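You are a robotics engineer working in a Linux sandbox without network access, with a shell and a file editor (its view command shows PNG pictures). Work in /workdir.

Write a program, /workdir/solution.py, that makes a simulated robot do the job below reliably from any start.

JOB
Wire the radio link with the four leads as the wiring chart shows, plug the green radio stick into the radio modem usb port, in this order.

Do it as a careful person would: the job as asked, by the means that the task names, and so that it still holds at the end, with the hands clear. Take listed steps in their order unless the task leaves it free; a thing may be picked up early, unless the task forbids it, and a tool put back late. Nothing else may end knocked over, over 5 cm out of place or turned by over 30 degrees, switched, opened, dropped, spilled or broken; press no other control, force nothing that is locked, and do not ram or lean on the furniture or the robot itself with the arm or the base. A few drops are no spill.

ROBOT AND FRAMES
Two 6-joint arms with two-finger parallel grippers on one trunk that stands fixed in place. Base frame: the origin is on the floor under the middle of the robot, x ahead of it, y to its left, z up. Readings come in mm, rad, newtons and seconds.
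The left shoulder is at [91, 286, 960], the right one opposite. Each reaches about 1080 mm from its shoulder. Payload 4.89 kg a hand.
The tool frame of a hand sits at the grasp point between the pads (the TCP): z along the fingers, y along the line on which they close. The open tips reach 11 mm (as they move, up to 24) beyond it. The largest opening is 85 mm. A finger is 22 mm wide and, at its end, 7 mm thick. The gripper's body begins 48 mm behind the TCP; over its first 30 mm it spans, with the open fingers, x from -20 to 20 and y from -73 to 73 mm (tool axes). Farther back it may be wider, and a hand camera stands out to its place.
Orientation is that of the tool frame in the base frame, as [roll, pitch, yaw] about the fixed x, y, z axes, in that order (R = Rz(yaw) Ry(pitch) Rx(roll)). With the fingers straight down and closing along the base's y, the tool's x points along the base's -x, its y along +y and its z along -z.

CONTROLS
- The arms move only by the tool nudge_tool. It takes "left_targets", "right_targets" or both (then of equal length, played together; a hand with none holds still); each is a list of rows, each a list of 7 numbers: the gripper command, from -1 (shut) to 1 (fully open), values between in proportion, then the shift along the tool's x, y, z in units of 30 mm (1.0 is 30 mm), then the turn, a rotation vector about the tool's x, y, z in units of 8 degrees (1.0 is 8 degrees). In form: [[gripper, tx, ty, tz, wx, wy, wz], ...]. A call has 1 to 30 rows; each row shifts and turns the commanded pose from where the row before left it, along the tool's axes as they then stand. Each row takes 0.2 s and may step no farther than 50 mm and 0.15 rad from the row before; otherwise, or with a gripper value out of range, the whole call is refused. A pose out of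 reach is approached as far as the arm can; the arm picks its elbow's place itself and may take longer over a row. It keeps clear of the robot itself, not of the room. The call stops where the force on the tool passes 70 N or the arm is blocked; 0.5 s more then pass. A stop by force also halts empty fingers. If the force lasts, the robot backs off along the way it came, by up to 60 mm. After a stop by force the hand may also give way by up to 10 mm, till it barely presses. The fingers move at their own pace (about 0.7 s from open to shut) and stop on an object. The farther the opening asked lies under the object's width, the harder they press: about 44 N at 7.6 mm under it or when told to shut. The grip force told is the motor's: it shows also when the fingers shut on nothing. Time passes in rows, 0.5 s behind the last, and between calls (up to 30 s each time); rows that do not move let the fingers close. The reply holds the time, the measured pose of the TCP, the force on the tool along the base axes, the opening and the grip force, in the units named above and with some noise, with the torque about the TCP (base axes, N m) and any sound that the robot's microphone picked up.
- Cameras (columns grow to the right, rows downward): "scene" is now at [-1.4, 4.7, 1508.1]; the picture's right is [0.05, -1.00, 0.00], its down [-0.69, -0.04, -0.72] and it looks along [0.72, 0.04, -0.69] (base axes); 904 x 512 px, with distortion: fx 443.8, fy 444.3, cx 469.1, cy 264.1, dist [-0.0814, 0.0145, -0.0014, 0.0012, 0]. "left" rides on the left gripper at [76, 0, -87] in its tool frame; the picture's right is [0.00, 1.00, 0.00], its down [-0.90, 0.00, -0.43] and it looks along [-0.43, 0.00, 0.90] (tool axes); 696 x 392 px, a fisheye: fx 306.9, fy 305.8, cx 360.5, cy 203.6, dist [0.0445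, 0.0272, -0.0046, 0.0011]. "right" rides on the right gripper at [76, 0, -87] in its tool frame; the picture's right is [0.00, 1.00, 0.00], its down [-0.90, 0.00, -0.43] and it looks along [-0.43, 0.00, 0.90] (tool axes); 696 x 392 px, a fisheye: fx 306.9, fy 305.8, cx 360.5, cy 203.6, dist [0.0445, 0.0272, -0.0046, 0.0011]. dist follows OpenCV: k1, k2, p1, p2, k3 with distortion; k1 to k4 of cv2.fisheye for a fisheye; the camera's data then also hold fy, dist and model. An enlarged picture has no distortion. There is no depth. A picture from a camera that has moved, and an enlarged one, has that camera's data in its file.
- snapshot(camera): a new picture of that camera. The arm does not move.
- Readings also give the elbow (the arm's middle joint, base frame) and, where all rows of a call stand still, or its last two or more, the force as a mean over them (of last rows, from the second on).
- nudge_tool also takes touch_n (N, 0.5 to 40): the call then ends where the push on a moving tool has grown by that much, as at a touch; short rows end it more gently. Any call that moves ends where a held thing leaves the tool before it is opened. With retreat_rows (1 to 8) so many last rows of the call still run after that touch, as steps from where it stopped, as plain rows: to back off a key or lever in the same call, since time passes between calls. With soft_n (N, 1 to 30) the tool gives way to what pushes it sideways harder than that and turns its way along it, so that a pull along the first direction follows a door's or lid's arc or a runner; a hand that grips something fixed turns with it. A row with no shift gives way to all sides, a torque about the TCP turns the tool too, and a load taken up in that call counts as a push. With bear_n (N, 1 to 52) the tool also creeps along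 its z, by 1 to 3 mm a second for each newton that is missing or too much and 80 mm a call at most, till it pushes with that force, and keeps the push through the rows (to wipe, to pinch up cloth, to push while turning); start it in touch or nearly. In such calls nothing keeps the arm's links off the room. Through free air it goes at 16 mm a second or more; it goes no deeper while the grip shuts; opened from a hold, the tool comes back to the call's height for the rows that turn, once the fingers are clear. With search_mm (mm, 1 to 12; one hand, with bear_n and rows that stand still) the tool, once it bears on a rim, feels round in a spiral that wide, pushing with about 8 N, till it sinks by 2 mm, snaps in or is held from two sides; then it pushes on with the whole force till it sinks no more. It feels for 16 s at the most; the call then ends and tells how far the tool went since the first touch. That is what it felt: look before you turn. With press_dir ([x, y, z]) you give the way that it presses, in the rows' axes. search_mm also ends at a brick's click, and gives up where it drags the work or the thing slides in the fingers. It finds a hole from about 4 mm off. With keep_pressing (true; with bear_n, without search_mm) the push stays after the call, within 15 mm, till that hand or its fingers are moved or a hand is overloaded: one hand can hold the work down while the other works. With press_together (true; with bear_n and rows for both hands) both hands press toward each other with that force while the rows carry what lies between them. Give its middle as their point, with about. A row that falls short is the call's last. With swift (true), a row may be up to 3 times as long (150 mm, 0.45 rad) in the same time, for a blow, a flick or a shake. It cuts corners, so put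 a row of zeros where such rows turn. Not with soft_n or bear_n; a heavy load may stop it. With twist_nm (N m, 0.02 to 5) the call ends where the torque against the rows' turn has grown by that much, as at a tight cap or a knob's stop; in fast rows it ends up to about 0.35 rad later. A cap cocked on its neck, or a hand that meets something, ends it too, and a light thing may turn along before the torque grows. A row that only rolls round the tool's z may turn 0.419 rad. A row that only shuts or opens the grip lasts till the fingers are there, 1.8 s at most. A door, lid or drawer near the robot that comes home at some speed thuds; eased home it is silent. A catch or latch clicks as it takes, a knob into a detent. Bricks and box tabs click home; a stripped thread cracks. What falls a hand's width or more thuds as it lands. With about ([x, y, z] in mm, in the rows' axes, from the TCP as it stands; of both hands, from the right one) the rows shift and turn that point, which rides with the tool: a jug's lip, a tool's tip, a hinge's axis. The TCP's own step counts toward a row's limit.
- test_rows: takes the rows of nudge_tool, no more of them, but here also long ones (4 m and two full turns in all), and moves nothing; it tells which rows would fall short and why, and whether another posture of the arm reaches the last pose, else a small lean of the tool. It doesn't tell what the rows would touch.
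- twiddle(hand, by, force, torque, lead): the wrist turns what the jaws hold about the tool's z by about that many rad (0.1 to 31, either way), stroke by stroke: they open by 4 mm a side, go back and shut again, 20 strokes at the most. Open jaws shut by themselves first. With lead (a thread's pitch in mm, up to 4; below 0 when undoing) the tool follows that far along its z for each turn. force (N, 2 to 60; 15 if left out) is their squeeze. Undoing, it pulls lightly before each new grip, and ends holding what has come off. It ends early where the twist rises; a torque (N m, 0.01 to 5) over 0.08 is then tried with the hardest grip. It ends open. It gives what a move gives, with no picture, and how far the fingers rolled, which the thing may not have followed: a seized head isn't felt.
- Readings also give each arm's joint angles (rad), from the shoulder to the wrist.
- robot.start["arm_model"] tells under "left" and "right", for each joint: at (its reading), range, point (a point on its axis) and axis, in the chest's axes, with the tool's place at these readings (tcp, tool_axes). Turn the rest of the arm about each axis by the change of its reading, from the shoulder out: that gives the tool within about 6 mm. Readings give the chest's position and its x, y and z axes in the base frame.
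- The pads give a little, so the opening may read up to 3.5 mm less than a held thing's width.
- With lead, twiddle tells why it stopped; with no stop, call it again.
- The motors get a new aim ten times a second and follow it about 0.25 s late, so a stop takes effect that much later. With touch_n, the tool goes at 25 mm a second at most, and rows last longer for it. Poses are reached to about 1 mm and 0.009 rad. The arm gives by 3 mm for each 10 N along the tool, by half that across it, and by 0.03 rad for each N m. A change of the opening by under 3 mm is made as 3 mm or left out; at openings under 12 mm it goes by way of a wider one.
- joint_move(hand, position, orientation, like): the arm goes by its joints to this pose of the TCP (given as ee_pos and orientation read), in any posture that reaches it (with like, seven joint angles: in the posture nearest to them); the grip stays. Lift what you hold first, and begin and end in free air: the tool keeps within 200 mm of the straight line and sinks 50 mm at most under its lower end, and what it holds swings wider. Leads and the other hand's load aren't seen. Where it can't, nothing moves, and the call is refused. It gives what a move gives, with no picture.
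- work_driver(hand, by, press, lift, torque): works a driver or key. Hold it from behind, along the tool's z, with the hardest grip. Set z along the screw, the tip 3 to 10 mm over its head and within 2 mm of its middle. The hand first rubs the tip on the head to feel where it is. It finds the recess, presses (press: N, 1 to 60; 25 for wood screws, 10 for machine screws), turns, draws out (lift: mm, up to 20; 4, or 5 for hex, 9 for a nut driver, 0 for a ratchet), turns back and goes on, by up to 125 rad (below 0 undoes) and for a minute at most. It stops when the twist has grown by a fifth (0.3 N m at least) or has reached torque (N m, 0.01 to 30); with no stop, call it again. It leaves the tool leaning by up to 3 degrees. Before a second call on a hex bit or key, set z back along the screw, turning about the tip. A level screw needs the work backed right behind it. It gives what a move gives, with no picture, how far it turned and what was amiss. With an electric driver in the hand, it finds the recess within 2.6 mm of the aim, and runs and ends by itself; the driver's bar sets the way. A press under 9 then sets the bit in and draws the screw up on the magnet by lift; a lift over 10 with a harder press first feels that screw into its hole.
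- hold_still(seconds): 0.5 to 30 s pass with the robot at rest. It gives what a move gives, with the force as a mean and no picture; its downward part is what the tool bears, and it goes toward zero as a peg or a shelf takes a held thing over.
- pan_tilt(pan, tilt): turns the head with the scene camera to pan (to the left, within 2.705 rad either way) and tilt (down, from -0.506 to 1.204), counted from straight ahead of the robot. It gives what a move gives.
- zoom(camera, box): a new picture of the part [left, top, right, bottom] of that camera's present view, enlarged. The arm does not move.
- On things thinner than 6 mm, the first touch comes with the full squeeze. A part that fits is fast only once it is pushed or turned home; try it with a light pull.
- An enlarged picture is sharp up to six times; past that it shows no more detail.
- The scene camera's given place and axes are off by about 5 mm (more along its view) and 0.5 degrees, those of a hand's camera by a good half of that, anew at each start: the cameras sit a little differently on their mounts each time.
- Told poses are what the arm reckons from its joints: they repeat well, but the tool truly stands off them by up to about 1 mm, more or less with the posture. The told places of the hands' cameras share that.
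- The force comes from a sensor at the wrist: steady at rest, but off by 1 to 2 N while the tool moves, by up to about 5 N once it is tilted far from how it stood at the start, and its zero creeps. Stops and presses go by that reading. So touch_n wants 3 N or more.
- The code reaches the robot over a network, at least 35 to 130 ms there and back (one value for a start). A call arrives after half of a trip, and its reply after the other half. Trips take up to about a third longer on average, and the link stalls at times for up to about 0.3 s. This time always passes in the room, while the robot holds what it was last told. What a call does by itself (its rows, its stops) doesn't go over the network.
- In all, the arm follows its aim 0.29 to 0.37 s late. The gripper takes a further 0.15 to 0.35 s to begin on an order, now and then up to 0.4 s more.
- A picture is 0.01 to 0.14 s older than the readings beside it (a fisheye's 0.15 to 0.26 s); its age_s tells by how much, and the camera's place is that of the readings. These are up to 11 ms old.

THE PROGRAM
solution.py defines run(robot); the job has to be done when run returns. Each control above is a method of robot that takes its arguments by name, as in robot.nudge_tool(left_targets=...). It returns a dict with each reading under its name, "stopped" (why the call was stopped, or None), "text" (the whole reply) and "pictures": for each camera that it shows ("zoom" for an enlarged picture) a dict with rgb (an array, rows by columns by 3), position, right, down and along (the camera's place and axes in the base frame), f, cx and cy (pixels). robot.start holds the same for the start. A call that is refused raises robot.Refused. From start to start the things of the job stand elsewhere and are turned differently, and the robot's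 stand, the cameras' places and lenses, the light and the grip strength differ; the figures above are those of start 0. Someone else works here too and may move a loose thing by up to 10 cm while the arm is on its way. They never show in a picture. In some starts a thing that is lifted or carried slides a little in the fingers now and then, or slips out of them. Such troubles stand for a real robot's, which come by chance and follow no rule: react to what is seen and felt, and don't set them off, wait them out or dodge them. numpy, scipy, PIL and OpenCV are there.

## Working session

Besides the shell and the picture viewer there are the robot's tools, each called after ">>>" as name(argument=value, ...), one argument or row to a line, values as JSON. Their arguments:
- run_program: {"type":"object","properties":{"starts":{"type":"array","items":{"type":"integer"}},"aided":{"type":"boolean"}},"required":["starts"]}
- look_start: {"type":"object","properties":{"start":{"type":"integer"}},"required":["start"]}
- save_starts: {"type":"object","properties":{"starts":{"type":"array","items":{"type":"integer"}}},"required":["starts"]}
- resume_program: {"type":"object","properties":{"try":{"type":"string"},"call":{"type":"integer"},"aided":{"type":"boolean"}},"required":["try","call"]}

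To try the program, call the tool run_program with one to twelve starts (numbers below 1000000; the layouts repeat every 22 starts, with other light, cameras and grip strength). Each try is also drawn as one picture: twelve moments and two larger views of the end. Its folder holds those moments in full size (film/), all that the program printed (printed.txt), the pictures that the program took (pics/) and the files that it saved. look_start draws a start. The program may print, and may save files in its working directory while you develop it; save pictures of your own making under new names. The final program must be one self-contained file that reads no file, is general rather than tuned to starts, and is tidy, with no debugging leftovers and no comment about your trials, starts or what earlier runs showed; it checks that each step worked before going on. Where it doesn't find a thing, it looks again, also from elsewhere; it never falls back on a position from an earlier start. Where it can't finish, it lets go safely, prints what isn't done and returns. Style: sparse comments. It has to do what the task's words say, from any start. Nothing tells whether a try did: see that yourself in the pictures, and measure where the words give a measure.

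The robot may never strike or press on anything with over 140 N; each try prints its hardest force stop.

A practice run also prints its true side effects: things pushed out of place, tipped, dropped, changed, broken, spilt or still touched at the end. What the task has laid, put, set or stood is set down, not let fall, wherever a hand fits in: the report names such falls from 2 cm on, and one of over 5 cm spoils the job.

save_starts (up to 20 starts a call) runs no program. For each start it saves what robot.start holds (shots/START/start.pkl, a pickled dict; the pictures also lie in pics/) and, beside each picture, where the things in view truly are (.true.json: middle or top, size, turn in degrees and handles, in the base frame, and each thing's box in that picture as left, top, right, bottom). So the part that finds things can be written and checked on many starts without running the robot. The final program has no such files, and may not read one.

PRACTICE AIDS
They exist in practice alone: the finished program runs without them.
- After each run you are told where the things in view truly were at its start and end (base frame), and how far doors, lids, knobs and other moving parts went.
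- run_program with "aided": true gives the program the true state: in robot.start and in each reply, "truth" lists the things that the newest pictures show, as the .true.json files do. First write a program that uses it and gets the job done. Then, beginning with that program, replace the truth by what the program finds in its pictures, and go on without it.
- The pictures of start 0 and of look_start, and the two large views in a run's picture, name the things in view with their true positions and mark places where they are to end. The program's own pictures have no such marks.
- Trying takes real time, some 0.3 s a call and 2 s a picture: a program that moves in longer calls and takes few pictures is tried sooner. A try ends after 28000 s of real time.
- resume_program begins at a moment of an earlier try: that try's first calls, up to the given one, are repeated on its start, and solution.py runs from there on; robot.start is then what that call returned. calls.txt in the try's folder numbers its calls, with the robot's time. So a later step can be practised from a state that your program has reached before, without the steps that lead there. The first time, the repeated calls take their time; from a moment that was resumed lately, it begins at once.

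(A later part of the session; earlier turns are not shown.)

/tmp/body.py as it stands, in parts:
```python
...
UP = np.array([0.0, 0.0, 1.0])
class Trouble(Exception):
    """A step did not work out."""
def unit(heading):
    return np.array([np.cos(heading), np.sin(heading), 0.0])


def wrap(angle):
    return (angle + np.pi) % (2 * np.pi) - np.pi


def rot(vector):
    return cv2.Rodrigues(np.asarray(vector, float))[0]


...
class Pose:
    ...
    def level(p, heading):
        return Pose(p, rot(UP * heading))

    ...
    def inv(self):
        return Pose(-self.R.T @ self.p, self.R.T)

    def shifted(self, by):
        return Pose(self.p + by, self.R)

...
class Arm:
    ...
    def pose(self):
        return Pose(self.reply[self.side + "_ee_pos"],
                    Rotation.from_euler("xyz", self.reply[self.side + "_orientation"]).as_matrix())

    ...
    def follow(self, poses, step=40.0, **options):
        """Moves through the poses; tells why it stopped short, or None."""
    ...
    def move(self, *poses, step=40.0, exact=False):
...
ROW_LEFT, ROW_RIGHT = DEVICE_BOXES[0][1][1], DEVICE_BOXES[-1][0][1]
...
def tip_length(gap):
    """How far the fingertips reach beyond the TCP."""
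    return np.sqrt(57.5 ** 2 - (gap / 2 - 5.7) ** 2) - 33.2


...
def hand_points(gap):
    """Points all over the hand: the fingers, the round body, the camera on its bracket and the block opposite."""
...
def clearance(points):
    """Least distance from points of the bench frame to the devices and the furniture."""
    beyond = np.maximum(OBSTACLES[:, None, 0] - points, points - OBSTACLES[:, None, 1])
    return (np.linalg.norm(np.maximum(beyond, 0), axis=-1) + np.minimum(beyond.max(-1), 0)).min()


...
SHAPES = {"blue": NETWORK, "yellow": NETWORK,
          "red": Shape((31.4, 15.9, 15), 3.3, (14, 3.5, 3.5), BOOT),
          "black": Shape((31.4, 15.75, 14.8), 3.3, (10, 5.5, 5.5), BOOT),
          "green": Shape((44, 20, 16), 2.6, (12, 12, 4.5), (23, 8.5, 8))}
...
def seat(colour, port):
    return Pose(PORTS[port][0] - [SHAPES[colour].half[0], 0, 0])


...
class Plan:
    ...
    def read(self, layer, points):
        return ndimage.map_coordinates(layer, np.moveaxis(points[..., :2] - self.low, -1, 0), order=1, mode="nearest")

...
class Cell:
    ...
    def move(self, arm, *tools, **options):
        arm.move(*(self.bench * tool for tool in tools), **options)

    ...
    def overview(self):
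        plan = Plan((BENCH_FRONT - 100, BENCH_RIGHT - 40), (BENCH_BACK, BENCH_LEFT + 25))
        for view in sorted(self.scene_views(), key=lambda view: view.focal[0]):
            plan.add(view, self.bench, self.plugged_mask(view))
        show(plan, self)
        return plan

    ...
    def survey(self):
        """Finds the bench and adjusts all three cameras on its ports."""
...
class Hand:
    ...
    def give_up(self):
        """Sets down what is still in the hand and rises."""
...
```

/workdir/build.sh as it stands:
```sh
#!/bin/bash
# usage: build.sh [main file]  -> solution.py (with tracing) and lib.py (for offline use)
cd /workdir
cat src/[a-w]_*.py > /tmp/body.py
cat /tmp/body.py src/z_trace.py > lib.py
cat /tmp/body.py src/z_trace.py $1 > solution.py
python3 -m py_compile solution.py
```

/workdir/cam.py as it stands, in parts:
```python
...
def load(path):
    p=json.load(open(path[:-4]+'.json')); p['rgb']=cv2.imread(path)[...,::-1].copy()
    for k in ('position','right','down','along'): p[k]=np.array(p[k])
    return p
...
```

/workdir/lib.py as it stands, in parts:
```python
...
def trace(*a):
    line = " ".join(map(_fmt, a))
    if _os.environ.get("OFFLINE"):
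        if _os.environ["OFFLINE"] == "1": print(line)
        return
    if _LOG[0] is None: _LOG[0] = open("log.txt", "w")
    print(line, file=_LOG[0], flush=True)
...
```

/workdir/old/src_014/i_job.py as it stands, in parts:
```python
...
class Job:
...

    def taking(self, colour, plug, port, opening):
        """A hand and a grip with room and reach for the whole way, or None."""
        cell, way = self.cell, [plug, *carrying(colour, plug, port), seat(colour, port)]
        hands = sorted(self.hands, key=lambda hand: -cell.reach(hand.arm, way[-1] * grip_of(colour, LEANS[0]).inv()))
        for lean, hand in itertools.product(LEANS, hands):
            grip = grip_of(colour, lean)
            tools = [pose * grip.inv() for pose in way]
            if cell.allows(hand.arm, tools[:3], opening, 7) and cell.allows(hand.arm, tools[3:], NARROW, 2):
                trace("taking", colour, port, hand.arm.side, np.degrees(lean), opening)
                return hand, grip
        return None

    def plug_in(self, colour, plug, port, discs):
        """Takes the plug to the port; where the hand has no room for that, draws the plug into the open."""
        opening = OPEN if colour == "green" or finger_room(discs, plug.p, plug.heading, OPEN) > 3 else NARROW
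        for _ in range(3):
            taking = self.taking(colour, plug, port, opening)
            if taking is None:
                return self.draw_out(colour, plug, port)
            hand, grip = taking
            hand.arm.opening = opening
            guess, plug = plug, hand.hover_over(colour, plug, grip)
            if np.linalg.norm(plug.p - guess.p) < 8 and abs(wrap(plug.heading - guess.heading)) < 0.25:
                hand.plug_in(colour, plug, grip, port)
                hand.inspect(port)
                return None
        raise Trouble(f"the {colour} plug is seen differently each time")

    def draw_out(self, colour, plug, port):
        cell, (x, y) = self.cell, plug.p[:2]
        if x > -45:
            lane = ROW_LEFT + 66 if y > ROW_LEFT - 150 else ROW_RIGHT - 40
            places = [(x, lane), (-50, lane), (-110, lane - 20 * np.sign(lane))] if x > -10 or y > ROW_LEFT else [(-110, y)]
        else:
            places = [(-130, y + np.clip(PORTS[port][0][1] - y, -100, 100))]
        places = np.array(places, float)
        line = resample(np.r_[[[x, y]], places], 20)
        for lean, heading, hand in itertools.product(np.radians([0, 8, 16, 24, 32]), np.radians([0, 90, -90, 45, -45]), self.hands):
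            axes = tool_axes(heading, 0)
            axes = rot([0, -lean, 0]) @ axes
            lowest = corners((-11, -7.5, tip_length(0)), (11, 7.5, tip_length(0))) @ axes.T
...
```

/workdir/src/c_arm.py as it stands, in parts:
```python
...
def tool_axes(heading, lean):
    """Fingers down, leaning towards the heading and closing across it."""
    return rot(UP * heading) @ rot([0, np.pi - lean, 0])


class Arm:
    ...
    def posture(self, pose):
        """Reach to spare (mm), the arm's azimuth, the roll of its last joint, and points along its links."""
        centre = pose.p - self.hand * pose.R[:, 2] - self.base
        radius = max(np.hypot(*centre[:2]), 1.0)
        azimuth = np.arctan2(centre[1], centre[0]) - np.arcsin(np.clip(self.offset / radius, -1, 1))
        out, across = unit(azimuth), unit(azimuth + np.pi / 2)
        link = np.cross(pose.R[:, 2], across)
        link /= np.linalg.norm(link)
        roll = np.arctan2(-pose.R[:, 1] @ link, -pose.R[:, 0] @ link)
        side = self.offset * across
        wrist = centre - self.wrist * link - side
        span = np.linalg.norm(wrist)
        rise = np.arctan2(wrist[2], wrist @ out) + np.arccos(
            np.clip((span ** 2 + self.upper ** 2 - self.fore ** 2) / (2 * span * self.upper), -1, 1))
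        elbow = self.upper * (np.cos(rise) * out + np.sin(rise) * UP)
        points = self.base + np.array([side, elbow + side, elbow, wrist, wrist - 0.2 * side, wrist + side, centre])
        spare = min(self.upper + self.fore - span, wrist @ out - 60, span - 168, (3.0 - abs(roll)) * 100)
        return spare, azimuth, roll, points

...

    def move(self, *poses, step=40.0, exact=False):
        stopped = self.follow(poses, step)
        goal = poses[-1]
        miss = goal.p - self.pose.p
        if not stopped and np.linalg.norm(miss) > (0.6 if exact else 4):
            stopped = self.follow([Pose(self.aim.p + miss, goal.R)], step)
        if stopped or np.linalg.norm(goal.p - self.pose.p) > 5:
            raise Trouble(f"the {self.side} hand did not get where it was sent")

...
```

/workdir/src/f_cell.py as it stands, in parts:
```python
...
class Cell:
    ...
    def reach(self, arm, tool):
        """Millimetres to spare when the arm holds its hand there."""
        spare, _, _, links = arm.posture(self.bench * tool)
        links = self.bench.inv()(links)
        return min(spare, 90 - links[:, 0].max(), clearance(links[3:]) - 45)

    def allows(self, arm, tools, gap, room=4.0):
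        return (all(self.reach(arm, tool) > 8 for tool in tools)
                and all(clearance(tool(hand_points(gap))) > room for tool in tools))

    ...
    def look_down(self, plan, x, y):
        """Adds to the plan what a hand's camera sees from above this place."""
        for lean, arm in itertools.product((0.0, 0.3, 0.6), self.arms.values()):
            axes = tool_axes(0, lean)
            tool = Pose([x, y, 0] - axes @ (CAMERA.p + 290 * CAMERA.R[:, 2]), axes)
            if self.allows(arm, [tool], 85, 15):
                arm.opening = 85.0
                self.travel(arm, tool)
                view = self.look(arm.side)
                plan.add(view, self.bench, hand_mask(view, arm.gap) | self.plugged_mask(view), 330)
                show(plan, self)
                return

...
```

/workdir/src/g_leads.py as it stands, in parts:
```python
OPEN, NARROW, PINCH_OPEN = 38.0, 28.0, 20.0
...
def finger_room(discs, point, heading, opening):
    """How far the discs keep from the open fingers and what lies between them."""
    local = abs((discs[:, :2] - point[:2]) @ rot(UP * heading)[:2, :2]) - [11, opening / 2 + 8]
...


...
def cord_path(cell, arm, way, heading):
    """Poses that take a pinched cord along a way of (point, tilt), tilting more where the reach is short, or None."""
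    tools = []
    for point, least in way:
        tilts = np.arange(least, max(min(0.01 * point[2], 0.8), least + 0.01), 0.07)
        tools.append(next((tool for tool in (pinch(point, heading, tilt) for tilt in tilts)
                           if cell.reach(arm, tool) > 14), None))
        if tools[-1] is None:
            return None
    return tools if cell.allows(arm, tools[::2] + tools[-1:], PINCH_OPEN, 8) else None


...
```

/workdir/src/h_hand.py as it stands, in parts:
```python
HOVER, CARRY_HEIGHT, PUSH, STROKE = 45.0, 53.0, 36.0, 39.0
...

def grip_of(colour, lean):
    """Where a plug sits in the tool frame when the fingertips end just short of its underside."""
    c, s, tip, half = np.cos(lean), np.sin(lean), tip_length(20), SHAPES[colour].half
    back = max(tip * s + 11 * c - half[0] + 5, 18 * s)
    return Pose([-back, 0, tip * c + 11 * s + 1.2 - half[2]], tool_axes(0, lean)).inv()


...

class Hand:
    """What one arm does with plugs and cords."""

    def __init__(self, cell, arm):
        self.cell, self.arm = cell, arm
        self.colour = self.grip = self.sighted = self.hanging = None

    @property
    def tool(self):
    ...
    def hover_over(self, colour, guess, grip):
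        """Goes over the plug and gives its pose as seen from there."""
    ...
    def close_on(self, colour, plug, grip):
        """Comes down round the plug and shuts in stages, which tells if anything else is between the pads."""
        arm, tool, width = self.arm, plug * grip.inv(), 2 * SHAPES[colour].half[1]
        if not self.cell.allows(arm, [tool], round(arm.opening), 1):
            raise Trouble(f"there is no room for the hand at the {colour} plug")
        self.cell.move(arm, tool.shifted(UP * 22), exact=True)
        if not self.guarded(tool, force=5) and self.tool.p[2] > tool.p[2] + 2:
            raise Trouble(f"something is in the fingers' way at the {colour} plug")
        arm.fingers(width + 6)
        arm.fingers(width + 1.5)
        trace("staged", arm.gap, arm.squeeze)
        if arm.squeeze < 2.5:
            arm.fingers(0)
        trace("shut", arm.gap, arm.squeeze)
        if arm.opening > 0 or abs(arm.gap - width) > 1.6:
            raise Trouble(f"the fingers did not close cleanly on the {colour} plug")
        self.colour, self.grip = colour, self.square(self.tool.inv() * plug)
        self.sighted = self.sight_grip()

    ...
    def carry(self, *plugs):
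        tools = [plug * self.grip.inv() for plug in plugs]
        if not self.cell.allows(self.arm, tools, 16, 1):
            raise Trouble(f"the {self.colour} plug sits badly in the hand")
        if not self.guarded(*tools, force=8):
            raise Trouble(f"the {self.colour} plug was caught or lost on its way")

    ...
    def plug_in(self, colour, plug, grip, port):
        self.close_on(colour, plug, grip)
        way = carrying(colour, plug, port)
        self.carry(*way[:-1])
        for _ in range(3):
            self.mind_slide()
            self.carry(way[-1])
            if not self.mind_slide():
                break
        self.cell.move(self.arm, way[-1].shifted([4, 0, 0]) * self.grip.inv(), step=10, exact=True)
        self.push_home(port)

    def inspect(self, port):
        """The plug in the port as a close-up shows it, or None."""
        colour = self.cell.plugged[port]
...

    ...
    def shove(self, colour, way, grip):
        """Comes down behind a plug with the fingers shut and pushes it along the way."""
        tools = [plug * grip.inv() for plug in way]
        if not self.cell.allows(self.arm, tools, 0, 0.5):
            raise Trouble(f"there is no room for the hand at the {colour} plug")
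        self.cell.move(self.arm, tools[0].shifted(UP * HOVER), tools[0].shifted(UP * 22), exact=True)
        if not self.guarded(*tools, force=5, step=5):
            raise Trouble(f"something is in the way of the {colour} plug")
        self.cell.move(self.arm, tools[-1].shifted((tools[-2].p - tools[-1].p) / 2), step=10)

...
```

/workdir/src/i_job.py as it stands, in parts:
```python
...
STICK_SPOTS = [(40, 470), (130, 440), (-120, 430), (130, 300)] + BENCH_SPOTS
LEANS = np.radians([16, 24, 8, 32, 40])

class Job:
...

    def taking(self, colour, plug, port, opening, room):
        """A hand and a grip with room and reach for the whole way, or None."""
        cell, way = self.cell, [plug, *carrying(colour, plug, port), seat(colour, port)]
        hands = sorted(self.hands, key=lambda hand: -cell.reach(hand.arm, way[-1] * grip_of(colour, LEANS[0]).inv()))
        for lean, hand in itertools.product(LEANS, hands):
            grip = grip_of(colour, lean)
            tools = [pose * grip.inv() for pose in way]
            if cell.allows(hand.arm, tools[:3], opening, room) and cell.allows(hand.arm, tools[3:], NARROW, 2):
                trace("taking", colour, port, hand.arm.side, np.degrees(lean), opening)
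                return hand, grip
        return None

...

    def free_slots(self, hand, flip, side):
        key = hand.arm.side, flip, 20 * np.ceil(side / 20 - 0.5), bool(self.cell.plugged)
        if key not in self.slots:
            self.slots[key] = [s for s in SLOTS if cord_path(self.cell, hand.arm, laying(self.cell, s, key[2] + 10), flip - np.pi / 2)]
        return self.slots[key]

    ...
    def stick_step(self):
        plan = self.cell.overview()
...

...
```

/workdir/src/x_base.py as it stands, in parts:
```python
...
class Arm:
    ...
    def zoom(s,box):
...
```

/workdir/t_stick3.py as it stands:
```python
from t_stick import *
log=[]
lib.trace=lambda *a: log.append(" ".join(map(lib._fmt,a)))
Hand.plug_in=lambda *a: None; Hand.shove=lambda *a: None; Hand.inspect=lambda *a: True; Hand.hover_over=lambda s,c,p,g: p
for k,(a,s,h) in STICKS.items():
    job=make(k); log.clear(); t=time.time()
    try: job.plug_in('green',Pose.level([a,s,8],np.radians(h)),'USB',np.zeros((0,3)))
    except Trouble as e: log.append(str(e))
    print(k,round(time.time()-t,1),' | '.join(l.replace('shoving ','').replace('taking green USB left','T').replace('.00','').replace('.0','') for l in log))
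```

```bash
cd /workdir && python3 - <<'EOF'
p='src/c_arm.py'; s=open(p).read()
s=s.replace("spare = min(self.upper + self.fore - span,","spare = min(self.upper + self.fore + 4 - span,"); open(p,'w').write(s)

p='src/f_cell.py'; s=open(p).read()
old=s[s.index("    def allows"):s.index("    def move")]
new='''    def room(self, arm, tools, gap):
        """The least distance of the hand from the devices and the furniture; negative if it is out of reach."""
        if not all(self.reach(arm, tool) > 8 for tool in tools):
            return -np.inf
        return min(clearance(tool(hand_points(gap))) for tool in tools)

'''
s=s.replace(old,new).replace("if self.allows(arm, [tool], 85, 15):","if self.room(arm, [tool], 85) > 15:"); open(p,'w').write(s)
p='src/g_leads.py'; s=open(p).read()
s=s.replace("cell.allows(arm, tools[::2] + tools[-1:], PINCH_OPEN, 8)","cell.room(arm, tools[::2] + tools[-1:], PINCH_OPEN) > 8"); open(p,'w').write(s)

p='src/h_hand.py'; s=open(p).read()
old=s[s.index("def grip_of"):s.index("class Hand")]
new='''def grip_of(colour, lean, scant=False):
    """Where a plug sits in the tool frame, with the fingertips just short of its underside or else far up and ahead."""
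    c, s, tip, half = np.cos(lean), np.sin(lean), tip_length(20), SHAPES[colour].half
    back = max(tip * s + 11 * c - half[0] + 5, 18 * s - 8 * scant)
    return Pose([-back, 0, tip * c + 11 * s + 1.2 + 2.5 * scant - half[2]], tool_axes(0, lean)).inv()


def behind(colour, end, lean, tilt, skew, aside):
    """Where a plug lies in the tool frame when the outside of the shut fingers touches one of its ends."""
    shape = SHAPES[colour]
    axes = rot([0, -lean, 0]) @ rot([-tilt, 0, 0]) @ tool_axes(-np.pi / 2, 0)
    edge = np.array([[-11, -7.5, tip_length(0)], [11, -7.5, tip_length(0)]]) @ axes.T
    tool = Pose(np.array([6.5 + 11 * np.tan(lean), aside, 2 - shape.half[2]]) - [*edge.mean(0)[:2], edge[:, 2].min()], axes)
    return (Pose.level([shape.end if end else shape.tip, 0, 0], end + skew) * tool).inv()


def backing(plug, end, turn):
    """The poses of a plug as it is shoved along an arc, away from one of its ends."""
    bend, step = Pose.level([0, 0, 0], turn / 6), Pose(-unit(end) * STROKE / 3)
    return [plug * Pose(6 * unit(end)), *itertools.accumulate([plug] + [bend * step * bend] * 3, Pose.__mul__)]


def carrying(colour, plug, port):
    """The plug's way from where it lies to just in front of the port, round the devices and over the cords."""
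    front = seat(colour, port).shifted([SHAPES[colour].half[0] - SHAPES[colour].tip - 6, 0, 1])
    x, y, _ = plug.p
    lane = min(x, -75), max(y, ROW_LEFT + 16 + 40 * abs(np.sin(plug.heading))) if x > 0 and y > 0 else y
    return [*(Pose.level([*point, CARRY_HEIGHT], plug.heading) for point in ((x, y), (x, lane[1]), lane)),
            *(Pose([x, front.p[1], CARRY_HEIGHT]) for x in (max(lane[0], -110), front.p[0] - 10)), front]


'''
s=s.replace(old,new)
s=s.replace("if not self.cell.allows(arm, [tool], round(arm.opening), 1):","if self.cell.room(arm, [tool], round(arm.opening)) < 0.5:")
s=s.replace("if not self.cell.allows(self.arm, tools, 16, 1):","if self.cell.room(self.arm, tools, round(self.arm.gap)) < 0.5:")
s=s.replace("if not self.cell.allows(self.arm, tools, 0, 0.5):","if self.cell.room(self.arm, tools, 0) < 0.5:")
s=s.replace("way = carrying(colour, plug, port)\n","way = carrying(colour, self.plug, port)\n")
open(p,'w').write(s)

p='src/i_job.py'; s=open(p).read()
old=s[s.index("    def taking"):s.index("    def free_slots")]
new='''    def taking(self, colour, plug, port, opening):
        """The room, the hand and the grip of the plainest way of taking a plug to a port, else of the roomiest."""
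        cell, width, best = self.cell, round(2 * SHAPES[colour].half[1]), (-np.inf, None, None)
        hands = sorted(self.hands, key=lambda hand: -cell.reach(hand.arm, seat(colour, port) * grip_of(colour, LEANS[0]).inv()))
        for skew, scant, lean, hand in itertools.product((0, 0.08, -0.08, 0.16, -0.16), (False, True), LEANS, hands):
            grip, held = grip_of(colour, lean, scant), plug * Pose.level([0, 0, 0], skew)
            tools = [pose * grip.inv() for pose in (held, *carrying(colour, held, port), seat(colour, port))]
            room = cell.room(hand.arm, tools[:2], opening)
            if room > best[0] + 0.5:
                room = min(room, cell.room(hand.arm, tools[2:], width + 11) + 3)
            if room > best[0] + 0.5:
                best = room, hand, tools[0].inv() * plug
                note = (room, hand.arm.side, np.degrees([lean, skew]), scant, opening)  # DEBUG
            if best[0] > 6:
                break
        trace("taking", colour, port, *(note if best[1] else []))
        return best

    def shoving(self, colour, plug):
        """A hand, its place at the plug, the end pushed on and the turn that bring the plug nearer to the open, or None."""
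        x, y, _ = plug.p
        goal = (-130, ROW_LEFT + 65) if y > ROW_LEFT - 60 else (-130, np.clip(y, -200, 300))
        heading = np.arctan2(y - goal[1], x - goal[0]) + np.clip((y - goal[1]) / 250, -0.15, 0.15)
        end = 0 if abs(wrap(heading - plug.heading)) < np.pi / 2 else np.pi
        wanted, best = np.clip(wrap(heading - plug.heading - end), -0.27, 0.27), (-np.inf, None)
        for turn, hand in itertools.product((wanted, 0), self.hands):
            way = backing(plug, end, turn)[::2]
            for lean, tilt, skew, aside in itertools.product(np.arange(0, 0.7, 0.11), (0, 0.1, -0.1, 0.25), (0, 0.12, -0.12), (0, 4)):
                fuss = 4 * lean + 6 * abs(tilt) + 20 * abs(skew) + 0.2 * aside + 10 * abs(turn - wanted)
                if 8 - fuss > best[0]:
                    grip = behind(colour, end, lean, tilt, skew, aside)
                    room = self.cell.room(hand.arm, [pose * grip.inv() for pose in (*way, plug.shifted(UP * HOVER))], 0)
                    if room > 2 and min(room, 8) - fuss > best[0]:
                        best = min(room, 8) - fuss, (hand, grip, end, turn)
                        note = (room, np.degrees([lean, tilt, skew, turn]), aside)  # DEBUG
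        trace("shoving", plug.p[:2], np.degrees(plug.heading), *(note if best[1] else []))
        return best[1]

    def plug_in(self, colour, plug, port, discs):
        """Takes the plug to the port; where the hand has little room for that, first shoves the plug into the open."""
        for _ in range(12):
            roomy = colour != "green" and finger_room(discs, plug.p, plug.heading, OPEN) > 3
            opening, guess = OPEN if roomy else round(2 * SHAPES[colour].half[1]) + 12, plug
            room, hand, grip = self.taking(colour, plug, port, opening)
            shoving = self.shoving(colour, plug) if room < 4 else None
            if shoving:
                hand, grip, *arc = shoving
            elif room < 0.5:
                raise Trouble(f"no hand can get at the {colour} plug")
            hand.arm.opening = 0 if shoving else opening
            plug = hand.hover_over(colour, guess, grip)
            off = np.linalg.norm(plug.p - guess.p) + 40 * abs(wrap(plug.heading - guess.heading))
            if off > (3 if shoving else np.clip(room - 3, 2.5, 14)):
                continue
            if not shoving:
                hand.plug_in(colour, plug, grip, port)
                return hand.inspect(port)
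            way = backing(plug, *arc)
            hand.shove(colour, way, grip)
            plug = way[-1]
        raise Trouble(f"the {colour} plug could not be brought within reach")

'''
s=s.replace(old,new).replace("LEANS = np.radians([16, 24, 8, 32, 40])","LEANS = np.radians([16, 20, 24, 12, 8, 28, 32, 36])"); open(p,'w').write(s)
EOF
./build.sh; python3 t_stick3.py | sed 's/taking green USB//g; s/False/-/g' | cut -c1-260
```

```text
0 0.0  12.91 left [16 0] - 32
1 0.3  3.86 left [24 9.2] True 32 | [130 451] 2
2 0.0  6.32 left [24 0] - 32
3 0.0  11.37 left [16 0] - 32
4 0.0  7.49 left [16 0] - 32
5 0.0  6.87 left [16 0] - 32
6 0.0  7.77 left [16 0] - 32
7 0.0  11.40 left [16 0] - 32
8 0.0  6.38 left [16 0] - 32
9 1.6  -10.35 left [16 9.2] True 32 | [102 431] -8 6.37 [37.8 5.7 0 0] 0 |  -15.77 left [36 -9.2] - 32 | [63.4 436.4] -8 6.40 [25.2 5.7 0 0] 0 |  -34 left [36 -9.2] - 32 | [24.8 441.9] -8 7.49 [18.9 5.7 0 -12] 0 |  12.91 left [16 0] - 32
10 0.2  53 left [16 9.2] - 32
11 0.3  5.98 left [36 -9.2] - 32
12 0.1  7.23 left [16 4.6] - 32
13 0.1  7.38 left [20 4.6] True 32
14 0.0  12.91 left [16 0] - 32
15 1.4  -138 left [36 -9.2] - 32 | [48 436] -14 3.19 [18.9 5.7 0 -7.1] 4 |  6.83 left [28 0] - 32
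16 0.3  -0.85 left [36 -9.2] - 32 | [22 448] -4 7.91 [0 5.7 0 -12.6] 0 |  12.91 left [16 0] - 32
17 0.2  6.52 left [28 -9.2] - 32
18 0.0  6.15 left [36 0] - 32
19 0.0  64 left [16 0] - 32
20 1.2  -123 left [12 9.2] True 32 | [100 432] -12 6.99 [31.5 0 0 0] 4 |  -11.14 left [32 -9.2] - 32 | [61.9 440.1] -12 6.11 [18.9 0 0 -6.6] 4 |  6.15 left [36 -4.6] - 32
21 0.4  -0.64 left [24 0] - 32 | [-9 438] 17 6.25 [0 0 0 -15.5] 4 |  12.91 left [16 0] - 32
```

```bash
cd /workdir && sed -i 's/LEANS = np.radians(\[16, 20, 24, 12, 8, 28, 32, 36\])/LEANS = np.radians([16, 20, 24, 12, 8, 28, 32])/' src/i_job.py && cat > src/x_stick.py <<'EOF'

def run(robot):
    job = Job(robot)
    job.cell.survey()
    for _ in range(3):
        try:
            job.stick_step()
            break
        except Trouble as t:
            trace("TROUBLE", t); print(t)
            for hand in job.hands: hand.give_up()
    job.cell.overview()
EOF
./build.sh src/x_stick.py
```

```text
(no output)
```

>>> run_program(
  starts=[1,9,10,15,20,21],
)

```text
start 1: the program ran to its end; ended at 106 s after 56 calls; force stops 0; side effects: none; picture: runs/017_start1/film.png
truly, at the start (base frame, mm): blue network lead middle [815.0, 469.0, 743.0]; blue network plug middle [922.0, 419.0, 747.0], turned -141.0 degrees; blue network plug middle [842.0, 354.0, 747.0], turned -141.0 degrees; red trigger lead middle [579.0, 304.0, 745.0]; red trigger plug middle [694.0, 276.0, 747.0], turned -130.0 degrees; red trigger plug middle [628.0, 196.0, 748.0], turned -130.0 degrees; black power lead middle [611.0, 262.0, 743.0]; black power plug middle [702.0, 187.0, 747.0], turned -156.0 degrees; black power plug middle [606.0, 146.0, 747.0], turned -154.0 degrees; yellow network lead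 middle [362.0, 102.0, 743.0]; yellow network plug middle [477.0, 73.0, 747.0], turned -130.0 degrees; yellow network plug middle [410.0, -6.0, 747.0], turned -130.0 degrees; green radio stick middle [1040.0, 305.0, 748.0], turned -133.0 degrees
truly, at the end (base frame, mm): blue network lead middle [815.0, 469.0, 743.0]; blue network plug middle [922.0, 419.0, 747.0], turned -141.0 degrees; blue network plug middle [842.0, 354.0, 747.0], turned -141.0 degrees; red trigger lead middle [579.0, 304.0, 745.0]; red trigger plug middle [694.0, 276.0, 747.0], turned -130.0 degrees; red trigger plug middle [628.0, 196.0, 748.0], turned -130.0 degrees; black power lead middle [611.0, 262.0, 743.0]; black power plug middle [702.0, 187.0, 747.0], turned -156.0 degrees; black power plug middle [606.0, 146.0, 747.0], turned -154.0 degrees; yellow network lead middle [362.0, 102.0, 743.0]; yellow network plug middle [477.0, 73.0, 747.0], turned -130.0 degrees; yellow network plug middle [410.0, -6.0, 747.0], turned -130.0 degrees; green radio stick middle [772.0, 257.0, 782.0], turned -135.0 degrees; radio modem usb port middle [798.0, 231.0, 780.0], turned -135.0 degrees

start 9: the program ran to its end; ended at 107 s after 59 calls; force stops 0; side effects: none; picture: runs/017_start9/film.png
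truly, at the start (base frame, mm): blue network lead middle [720.0, 434.0, 743.0]; blue network plug middle [838.0, 446.0, 747.0], turned -110.0 degrees; blue network plug middle [802.0, 348.0, 747.0], turned -110.0 degrees; red trigger lead middle [637.0, 309.0, 743.0]; red trigger plug middle [754.0, 291.0, 747.0], turned -125.0 degrees; red trigger plug middle [695.0, 205.0, 747.0], turned -124.0 degrees; black power lead middle [531.0, 316.0, 745.0]; black power plug middle [640.0, 266.0, 748.0], turned -139.0 degrees; black power plug middle [552.0, 201.0, 747.0], turned -143.0 degrees; yellow network lead middle [384.0, 86.0, 743.0]; yellow network plug middle [489.0, 32.0, 747.0], turned -143.0 degrees; yellow network plug middle [406.0, -30.0, 747.0], turned -143.0 degrees
truly, at the end (base frame, mm): blue network lead middle [720.0, 434.0, 743.0]; blue network plug middle [838.0, 446.0, 747.0], turned -110.0 degrees; blue network plug middle [802.0, 348.0, 747.0], turned -110.0 degrees; red trigger lead middle [637.0, 309.0, 743.0]; red trigger plug middle [754.0, 291.0, 747.0], turned -125.0 degrees; red trigger plug middle [695.0, 205.0, 747.0], turned -124.0 degrees; black power lead middle [531.0, 316.0, 745.0]; black power plug middle [640.0, 266.0, 748.0], turned -139.0 degrees; black power plug middle [552.0, 201.0, 747.0], turned -143.0 degrees; yellow network lead middle [384.0, 86.0, 743.0]; yellow network plug middle [489.0, 32.0, 747.0], turned -143.0 degrees; yellow network plug middle [406.0, -30.0, 747.0], turned -143.0 degrees; green radio stick middle [1002.0, 346.0, 748.0], turned -170.0 degrees; radio modem usb port middle [798.0, 231.0, 780.0], turned -135.0 degrees
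truly, parts that move: top tool drawer unit drawer slides from 0 (shut) to 405 (open) mm: 0 at the start, 0 to 0 on the way, 0 at the end
something is in the way of the green plug
no hand can get at the green plug
no hand can get at the green plug

start 10: the program ran to its end; ended at 109 s after 58 calls; force stops 0; side effects: none; picture: runs/017_start10/film.png
truly, at the start (base frame, mm): blue network lead middle [611.0, 254.0, 743.0]; blue network plug middle [729.0, 266.0, 747.0], turned -111.0 degrees; blue network plug middle [692.0, 168.0, 747.0], turned -111.0 degrees; red trigger lead middle [706.0, 140.0, 743.0]; red trigger plug middle [815.0, 187.0, 747.0], turned -93.0 degrees; red trigger plug middle [810.0, 83.0, 747.0], turned -93.0 degrees; black power lead middle [679.0, 12.0, 743.0]; black power plug middle [795.0, 28.0, 747.0], turned -108.0 degrees; black power plug middle [762.0, -70.0, 747.0], turned -108.0 degrees; yellow network lead middle [737.0, -252.0, 743.0]; yellow network plug middle [817.0, -165.0, 747.0], turned -69.0 degrees; yellow network plug middle [855.0, -262.0, 747.0], turned -69.0 degrees; green radio stick middle [1028.0, 411.0, 748.0], turned -107.0 degrees; yellow cleaning cloth middle [819.0, 708.0, 851.0], its own corners [[948.0, 849.0, 851.0], [688.0, 839.0, 851.0], [695.0, 576.0, 851.0], [954.0, 586.0, 852.0]], 100% lying open
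truly, at the end (base frame, mm): blue network lead middle [611.0, 254.0, 743.0]; blue network plug middle [729.0, 266.0, 747.0], turned -111.0 degrees; blue network plug middle [692.0, 168.0, 747.0], turned -111.0 degrees; red trigger lead middle [706.0, 140.0, 743.0]; red trigger plug middle [815.0, 187.0, 747.0], turned -93.0 degrees; red trigger plug middle [810.0, 83.0, 747.0], turned -93.0 degrees; black power lead middle [679.0, 12.0, 743.0]; black power plug middle [795.0, 28.0, 747.0], turned -108.0 degrees; black power plug middle [762.0, -70.0, 747.0], turned -108.0 degrees; yellow network lead middle [737.0, -252.0, 743.0]; yellow network plug middle [817.0, -165.0, 747.0], turned -69.0 degrees; yellow network plug middle [855.0, -262.0, 747.0], turned -69.0 degrees; green radio stick middle [864.0, 227.0, 782.0], turned -90.0 degrees; radio modem usb port middle [901.0, 227.0, 780.0], turned -90.0 degrees
truly, parts that move: top tool drawer unit drawer slides from 0 (shut) to 405 (open) mm: 0 at the start, 0 to 0 on the way, 0 at the end

start 15: the program ran to its end; ended at 127 s after 68 calls; force stops 0; side effects: none; picture: runs/017_start15/film.png
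truly, at the start (base frame, mm): blue network lead middle [700.0, 333.0, 743.0]; blue network plug middle [805.0, 388.0, 747.0], turned -88.0 degrees; blue network plug middle [808.0, 284.0, 747.0], turned -88.0 degrees; red trigger lead middle [730.0, 0.0, 743.0]; red trigger plug middle [809.0, 92.0, 747.0], turned -62.0 degrees; red trigger plug middle [845.0, -5.0, 747.0], turned -66.0 degrees; black power lead middle [632.0, 2.0, 744.0]; black power plug middle [725.0, 72.0, 747.0], turned -80.0 degrees; black power plug middle [745.0, -33.0, 748.0], turned -81.0 degrees; yellow network lead middle [664.0, -206.0, 743.0]; yellow network plug middle [728.0, -106.0, 747.0], turned -58.0 degrees; yellow network plug middle [782.0, -194.0, 747.0], turned -58.0 degrees; green radio stick middle [938.0, 437.0, 748.0], turned -104.0 degrees
truly, at the end (base frame, mm): blue network lead middle [700.0, 333.0, 743.0]; blue network plug middle [805.0, 388.0, 747.0], turned -88.0 degrees; blue network plug middle [808.0, 284.0, 747.0], turned -88.0 degrees; red trigger lead middle [730.0, 0.0, 743.0]; red trigger plug middle [809.0, 92.0, 747.0], turned -62.0 degrees; red trigger plug middle [845.0, -5.0, 747.0], turned -66.0 degrees; black power lead middle [632.0, 2.0, 744.0]; black power plug middle [725.0, 72.0, 747.0], turned -80.0 degrees; black power plug middle [745.0, -33.0, 748.0], turned -81.0 degrees; yellow network lead middle [664.0, -206.0, 743.0]; yellow network plug middle [728.0, -106.0, 747.0], turned -58.0 degrees; yellow network plug middle [782.0, -194.0, 747.0], turned -58.0 degrees; green radio stick middle [864.0, 227.0, 783.0], turned -90.0 degrees; radio modem usb port middle [901.0, 227.0, 780.0], turned -90.0 degrees
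something is in the way of the green plug

start 20: the program ran to its end; ended at 192 s after 96 calls; force stops 0; side effects: none; picture: runs/017_start20/film.png
truly, at the start (base frame, mm): blue network lead middle [630.0, 480.0, 743.0]; blue network plug middle [748.0, 463.0, 747.0], turned -124.0 degrees; blue network plug middle [688.0, 377.0, 748.0], turned -124.0 degrees; red trigger lead middle [686.0, 393.0, 743.0]; red trigger plug middle [779.0, 320.0, 747.0], turned -154.0 degrees; red trigger plug middle [686.0, 274.0, 747.0], turned -154.0 degrees; black power lead middle [547.0, 236.0, 743.0]; black power plug middle [621.0, 146.0, 747.0], turned -167.0 degrees; black power plug middle [520.0, 122.0, 747.0], turned -167.0 degrees; yellow network lead middle [346.0, 92.0, 743.0]; yellow network plug middle [454.0, 45.0, 747.0], turned -139.0 degrees; yellow network plug middle [375.0, -23.0, 747.0], turned -139.0 degrees
truly, at the end (base frame, mm): blue network lead middle [630.0, 480.0, 743.0]; blue network plug middle [748.0, 463.0, 747.0], turned -124.0 degrees; blue network plug middle [688.0, 377.0, 748.0], turned -124.0 degrees; red trigger lead middle [686.0, 393.0, 743.0]; red trigger plug middle [779.0, 320.0, 747.0], turned -154.0 degrees; red trigger plug middle [686.0, 274.0, 747.0], turned -154.0 degrees; black power lead middle [547.0, 236.0, 743.0]; black power plug middle [621.0, 146.0, 747.0], turned -167.0 degrees; black power plug middle [520.0, 122.0, 747.0], turned -167.0 degrees; yellow network lead middle [346.0, 92.0, 743.0]; yellow network plug middle [454.0, 45.0, 747.0], turned -139.0 degrees; yellow network plug middle [375.0, -23.0, 747.0], turned -139.0 degrees; green radio stick middle [772.0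, 257.0, 782.0], turned -135.0 degrees; radio modem usb port middle [798.0, 231.0, 780.0], turned -135.0 degrees
truly, parts that move: top tool drawer unit drawer slides from 0 (shut) to 405 (open) mm: 0 at the start, 0 to 0 on the way, 0 at the end
something is in the way of the green plug
something is in the way of the green plug

start 21: the program ran to its end; ended at 125 s after 68 calls; force stops 0; side effects: none; picture: runs/017_start21/film.png
truly, at the start (base frame, mm): blue network lead middle [710.0, 384.0, 743.0]; blue network plug middle [826.0, 360.0, 747.0], turned -128.0 degrees; blue network plug middle [762.0, 278.0, 747.0], turned -128.0 degrees; red trigger lead middle [731.0, 22.0, 745.0]; red trigger plug middle [822.0, 98.0, 747.0], turned -76.0 degrees; red trigger plug middle [848.0, -3.0, 747.0], turned -76.0 degrees; black power lead middle [734.0, 1.0, 743.0]; black power plug middle [838.0, 48.0, 747.0], turned -93.0 degrees; black power plug middle [839.0, -56.0, 747.0], turned -92.0 degrees; yellow network lead middle [652.0, -151.0, 743.0]; yellow network plug middle [769.0, -128.0, 747.0], turned -105.0 degrees; yellow network plug middle [742.0, -229.0, 747.0], turned -104.0 degrees; green radio stick middle [881.0, 436.0, 748.0], turned -73.0 degrees; yellow cleaning cloth middle [819.0, 708.0, 851.0], its own corners [[948.0, 849.0, 851.0], [688.0, 839.0, 851.0], [695.0, 576.0, 851.0], [954.0, 586.0, 852.0]], 100% lying open
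truly, at the end (base frame, mm): blue network lead middle [710.0, 384.0, 743.0]; blue network plug middle [826.0, 360.0, 747.0], turned -128.0 degrees; blue network plug middle [762.0, 278.0, 747.0], turned -128.0 degrees; red trigger lead middle [731.0, 22.0, 745.0]; red trigger plug middle [822.0, 98.0, 747.0], turned -76.0 degrees; red trigger plug middle [848.0, -3.0, 747.0], turned -76.0 degrees; black power lead middle [734.0, 1.0, 743.0]; black power plug middle [838.0, 48.0, 747.0], turned -93.0 degrees; black power plug middle [839.0, -56.0, 747.0], turned -92.0 degrees; yellow network lead middle [652.0, -151.0, 743.0]; yellow network plug middle [769.0, -128.0, 747.0], turned -105.0 degrees; yellow network plug middle [742.0, -229.0, 747.0], turned -104.0 degrees; green radio stick middle [864.0, 227.0, 782.0], turned -90.0 degrees; radio modem usb port middle [901.0, 227.0, 780.0], turned -90.0 degrees
something is in the way of the green plug
```

```bash
cd /workdir && for k in 9 20 15; do echo == $k; sed -n '/^found/,$p' runs/017_start$k/log.txt | cut -c1-135 | sed 's/stopped in row/S/; s/(left hand).*//' | head -34; done
```

```text
== 9
found green [105.0 431.0 -10.0]
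taking green USB -8.86 left [16.0 9.2] True 32
shoving [105.0 431.0] -10.00 7.19 [37.8 5.7 0.0 0.0] 0
    left 17 t 59.00 [1037.0 275.4 812.7] F [-0.7 0.5 0.4] gap 0.00 
fit green 1.00 [-0.9 -1.8 -1.6] [-5.6 -0.1 1.7]
taking green USB -9.03 left [16.0 9.2] True 32
shoving [103.8 429.4] -8.29 6.62 [31.5 5.7 6.9 -11.5] 4
    left 4 t 61.40 [1039.7 278.5 813.6] F [-0.8 0.3 -0.4] gap 0.00 
fit green 1.00 [0.2 -0.1 -1.5] [-4.0 0.1 -0.1]
    left 2 t 62.60 [1043.1 274.2 791.7] F [-0.7 0.7 0.4] gap 0.00 
    left 1 t 63.50 [1042.9 273.6 790.3] F [-0.3 0.8 0.1] gap 0.00 
    left 16 t 67.30 [1018.3 299.5 770.2] F [-0.8 0.4 -0.3] gap 0.00 S 16 
TROUBLE something is in the way of the green plug
    left 1 t 69.00 [1018.7 298.8 769.8] F [0.1 -1.4 2.2] gap 10.70 
    left 4 t 70.40 [1013.5 313.4 811.7] F [-0.4 0.2 -0.5] gap 10.70 
    left 28 t 76.80 [451.1 492.0 1131.8] F [0.1 -0.8 0.1] gap 10.70 
    left 1 t 77.60 [447.4 490.1 1131.0] F [0.1 0.1 -0.1] gap 10.70 
overview 3
    left 16 t 86.10 [957.7 412.9 916.8] F [-0.7 -0.3 0.4] gap 85.30 
overview 4
found green [79.0 448.0 -40.0]
taking green USB 0.03 left [32.0 9.2] False 32
shoving [79.0 448.0] -40.00
TROUBLE no hand can get at the green plug
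    left 16 t 92.20 [447.1 489.3 1130.8] F [-0.4 -0.5 0.2] gap 85.30 
overview 5
    left 16 t 100.80 [957.7 413.9 917.0] F [-0.4 -0.2 0.0] gap 85.30 
overview 6
found green [80.0 448.0 -40.0]
taking green USB 0.03 left [32.0 9.2] False 32
shoving [80.0 448.0] -40.00
TROUBLE no hand can get at the green plug
    left 16 t 107.00 [447.1 488.5 1130.8] F [-0.4 0.1 -0.2] gap 85.30 
overview 7
== 20
found green [104.0 432.0 -10.0]
taking green USB -9.86 left [16.0 9.2] True 32
shoving [104.0 432.0] -10.00 6.19 [37.8 5.7 0.0 0.0] 0
    left 16 t 61.00 [1038.5 273.4 811.9] F [0.6 -0.4 -1.1] gap 0.00 
fit green 1.00 [-2.0 -0.6 -1.0] [-4.4 0.3 -1.9]
taking green USB -13.60 left [16.0 9.2] True 32
shoving [102.0 431.8] -11.87 4.97 [31.5 0.0 0.0 -7.4] 4
    left 4 t 63.40 [1037.7 274.6 812.4] F [0.4 0.0 -0.4] gap 0.00 
fit green 1.00 [0.4 -0.1 -0.3] [-1.6 0.1 0.1]
    left 2 t 64.80 [1041.3 269.2 789.2] F [0.2 0.1 -0.4] gap 0.00 
    left 1 t 65.70 [1041.2 269.2 789.3] F [0.3 0.5 -0.1] gap 0.00 
    left 16 t 69.30 [1023.5 293.3 768.3] F [0.1 0.1 -0.9] gap 0.00 S 15 
TROUBLE something is in the way of the green plug
    left 1 t 70.70 [1023.1 292.6 767.4] F [0.0 -0.5 -0.2] gap 10.80 
    left 4 t 72.30 [1015.9 306.3 809.9] F [-0.2 -0.1 -1.1] gap 10.80 
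    left 30 t 79.20 [449.6 492.3 1130.6] F [0.6 -0.3 -0.6] gap 10.80 
overview 3
    left 16 t 87.90 [926.7 446.2 893.0] F [0.2 0.3 -0.6] gap 85.30 
overview 4
found green [81.0 433.0 -10.0]
taking green USB -18.24 left [32.0 -9.2] True 32
shoving [81.0 433.0] -10.00 5.03 [31.5 5.7 0.0 0.0] 0
    left 17 t 95.10 [1022.7 289.0 812.8] F [0.3 0.2 -0.6] gap 0.00 
fit green 1.00 [-4.5 -1.3 -1.2] [-2.9 -0.0 4.3]
taking green USB -19.73 left [28.0 -9.2] False 32
shoving [76.3 432.5] -5.72 7.04 [31.5 5.7 0.0 0.0] 4
    left 3 t 97.40 [1024.8 296.4 812.4] F [1.0 -0.4 -1.0] gap 0.00 
fit green 1.00 [0.1 -0.0 -0.4] [-3.4 0.4 -0.2]
    left 2 t 98.80 [1028.3 291.5 789.5] F [0.7 -0.1 -0.7] gap 0.00 
    left 1 t 99.70 [1028.8 292.7 790.5] F [0.5 0.0 -0.8] gap 0.00 
    left 16 t 103.30 [1010.4 314.6 768.9] F [0.1 0.0 -0.8] gap 0.00 S 15 
TROUBLE something is in the way of the green plug
    left 1 t 104.60 [1010.7 313.8 768.6] F [1.0 -0.7 0.6] gap 10.80 
    left 4 t 106.20 [1003.9 326.9 810.7] F [-0.3 -0.5 -0.8] gap 10.80 
== 15
found green [44.0 443.0 20.0]
taking green USB -16.26 left [8.0 9.2] True 32
shoving [44.0 443.0] 20.00 8.22 [18.9 0.0 0.0 -15.5] 4
    left 18 t 58.90 [977.5 461.4 811.3] F [1.0 -0.5 0.4] gap 0.00 
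fit green 1.00 [4.4 -11.3 -0.4] [-1.5 0.0 -33.8]
taking green USB -16.47 left [32.0 -9.2] False 32
shoving [52.0 433.9] -13.81 2.03 [25.2 5.7 0.0 -7.7] 4
    left 7 t 63.30 [988.4 430.3 812.5] F [0.4 0.3 -1.2] gap 0.00 
fit green 1.00 [-0.7 -0.4 -0.4] [-3.0 0.1 -0.2]
    left 2 t 64.60 [993.3 427.8 789.3] F [0.8 0.4 -0.8] gap 0.00 
    left 1 t 65.40 [993.9 430.1 790.0] F [0.6 0.2 -1.0] gap 0.00 
    left 16 t 69.20 [958.6 434.8 768.2] F [0.7 0.5 -1.5] gap 0.00 S 16 
TROUBLE something is in the way of the green plug
    left 1 t 70.50 [958.8 434.4 767.9] F [0.9 -0.1 -0.8] gap 10.80 
    left 4 t 72.00 [948.6 441.6 812.7] F [0.6 0.3 -1.6] gap 10.80 
    left 23 t 77.30 [450.3 491.8 1132.5] F [0.5 -0.1 -0.1] gap 10.80 
    left 1 t 78.20 [447.5 488.8 1130.1] F [0.6 -0.4 -0.2] gap 10.80 
overview 2
found green [28.0 459.0 -50.0]
taking green USB 7.78 left [8.0 0.0] False 32
    left 17 t 86.90 [920.3 461.7 812.6] F [0.3 -0.3 -0.4] gap 32.00 
fit green 1.00 [1.9 -0.5 -0.4] [-0.4 -1.0 2.9]
    left 1 t 88.00 [921.5 459.7 789.8] F [0.1 0.2 -0.8] gap 32.00 
    left 1 t 88.80 [921.3 460.1 788.3] F [0.7 0.2 -0.5] gap 32.00 
    left 2 t 90.30 [921.1 460.3 767.2] F [0.4 0.0 -0.3] gap 32.00 
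    left 1 t 91.60 [921.2 460.3 767.1] F [0.8 -0.1 -0.1] gap 25.90 
    left 1 t 92.70 [921.2 460.3 767.1] F [0.6 -0.2 -0.6] gap 22.00 
staged 22.00 0.00
    left 1 t 94.20 [921.1 460.3 767.2] F [0.3 -0.2 -0.1] gap 20.20 
shut 20.20 44.90
fit green 1.00 [0.3 0.3 -0.5] [-0.1 -0.8 -0.1]
    left 24 t 111.50 [842.3 227.9 813.9] F [0.6 0.1 -0.4] gap 20.20 
fit green 0.98 [0.6 1.0 -0.2] [-0.1 0.1 -0.9]
slide 0.37 [0.2 0.0 0.3] [0.0 0.9 0.0]
```

```bash
cd /workdir && grep -n "stopped in row 15" runs/017_start20/log.txt | cut -c1-220 | head -2; grep -n -E "^[0-9]+ (98|99|100|103)\." runs/017_start20/calls.txt; cat > src/x_t.py <<'EOF'

def run(robot):
    import pickle
    arm = Arm(robot, "left"); arm.opening = 0
    p, h, m, _ = pickle.load(open("/workdir/runs/017_start20/over01.pkl", "rb")); bench = Pose.level(p, h)
    at = arm.pose
    arm.move(at.shifted(-22 * UP), step=8)
    at = arm.aim
    for k in range(1, 9):
        arm.follow([at.shifted(bench.R @ (-unit(-0.1) * 6 * k))], 3)
        r = robot.zoom(camera="left", box=[200, 40, 520, 300])
        print(k, np.round(bench.inv()(arm.pose.p), 1), np.round(bench.R.T @ arm.force, 1), [(t["centre"], t.get("yaw"), t.get("tilt")) for t in r.get("truth", []) if "stick" in t["name"]])
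EOF
./build.sh src/x_t.py
```

```text
45:    left 16 t 69.30 [1023.5 293.3 768.3] F [0.1 0.1 -0.9] gap 0.00 stopped in row 15 (left hand): the force on the tool changed by as much as was asked; the commanded pose now l
64:    left 16 t 103.30 [1010.4 314.6 768.9] F [0.1 0.0 -0.8] gap 0.00 stopped in row 15 (left hand): the force on the tool changed by as much as was asked; the commanded pose now l
53:53 98.8 s nudge_tool
54:54 99.7 s nudge_tool
55:55 103.3 s nudge_tool
```

>>> resume_program(
  try="017_start20",
  call=54,
  aided=true,
)

```text
start 20: the program ran to its end; ended at 112 s after 17 calls; force stops 0; side effects: rl stick is still touched; picture: runs/018_start20/film.png
truly, at the start (base frame, mm): blue network lead middle [630.0, 480.0, 743.0]; blue network plug middle [748.0, 463.0, 747.0], turned -124.0 degrees; blue network plug middle [688.0, 377.0, 748.0], turned -124.0 degrees; red trigger lead middle [686.0, 393.0, 743.0]; red trigger plug middle [779.0, 320.0, 747.0], turned -154.0 degrees; red trigger plug middle [686.0, 274.0, 747.0], turned -154.0 degrees; black power lead middle [547.0, 236.0, 743.0]; black power plug middle [621.0, 146.0, 747.0], turned -167.0 degrees; black power plug middle [520.0, 122.0, 747.0], turned -167.0 degrees; yellow network lead middle [346.0, 92.0, 743.0]; yellow network plug middle [454.0, 45.0, 747.0], turned -139.0 degrees; yellow network plug middle [375.0, -23.0, 747.0], turned -139.0 degrees
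truly, at the end (base frame, mm): blue network lead middle [630.0, 480.0, 743.0]; blue network plug middle [748.0, 463.0, 747.0], turned -124.0 degrees; blue network plug middle [688.0, 377.0, 748.0], turned -124.0 degrees; red trigger lead middle [686.0, 393.0, 743.0]; red trigger plug middle [779.0, 320.0, 747.0], turned -154.0 degrees; red trigger plug middle [686.0, 274.0, 747.0], turned -154.0 degrees; black power lead middle [547.0, 236.0, 743.0]; black power plug middle [621.0, 146.0, 747.0], turned -167.0 degrees; black power plug middle [520.0, 122.0, 747.0], turned -167.0 degrees; yellow network lead middle [346.0, 92.0, 743.0]; yellow network plug middle [454.0, 45.0, 747.0], turned -139.0 degrees; yellow network plug middle [375.0, -23.0, 747.0], turned -139.0 degrees; green radio stick middle [974.0, 359.0, 749.0], turned -148.0 degrees; used battery box middle [1213.0, 456.0, 900.0], turned 135.0 degrees; yellow cleaning cloth middle [1080.0, 629.0, 851.0], its own corners [[1271.0, 637.0, 851.0], [1080.0, 814.0, 851.0], [899.0, 624.0, 851.0], [1089.0, 447.0, 852.0]], 100% lying open; top tool drawer unit drawer middle [1121.0, 731.0, 745.0], slid to 0.0 (shut 0.0, open 405.0)
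truly, parts that move: top tool drawer unit drawer slides from 0 (shut) to 405 (open) mm: 0 at the start, 0 to 0 on the way, 0 at the end
1 [118.  434.6  28.1] [ 0.3  0.1 -1.1] [([988.0, 333.0, 748.0], -141.0, 90)]
2 [112.2 435.3  26.8] [ 0.9 -0.2 -0.9] [([988.0, 333.0, 748.0], -141.0, 90)]
3 [106.1 435.4  27.5] [1.6 0.3 0.5] [([987.0, 334.0, 748.0], -141.0, 90)]
4 [100.6 436.4  27.6] [ 2.6 -0.2  1.6] [([985.0, 339.0, 749.0], -142.0, 87)]
5 [ 94.3 436.8  28. ] [ 2.8 -0.7  2.9] [([983.0, 345.0, 749.0], -145.0, 88)]
6 [ 88.7 437.5  28. ] [ 2.1 -0.3  2. ] [([979.0, 350.0, 749.0], -145.0, 88)]
7 [ 83.  437.9  28. ] [ 2.9 -0.2  2.3] [([977.0, 355.0, 749.0], -147.0, 88)]
8 [ 77.4 438.3  28. ] [ 3.9 -0.3  3.5] [([974.0, 359.0, 749.0], -148.0, 87)]
```

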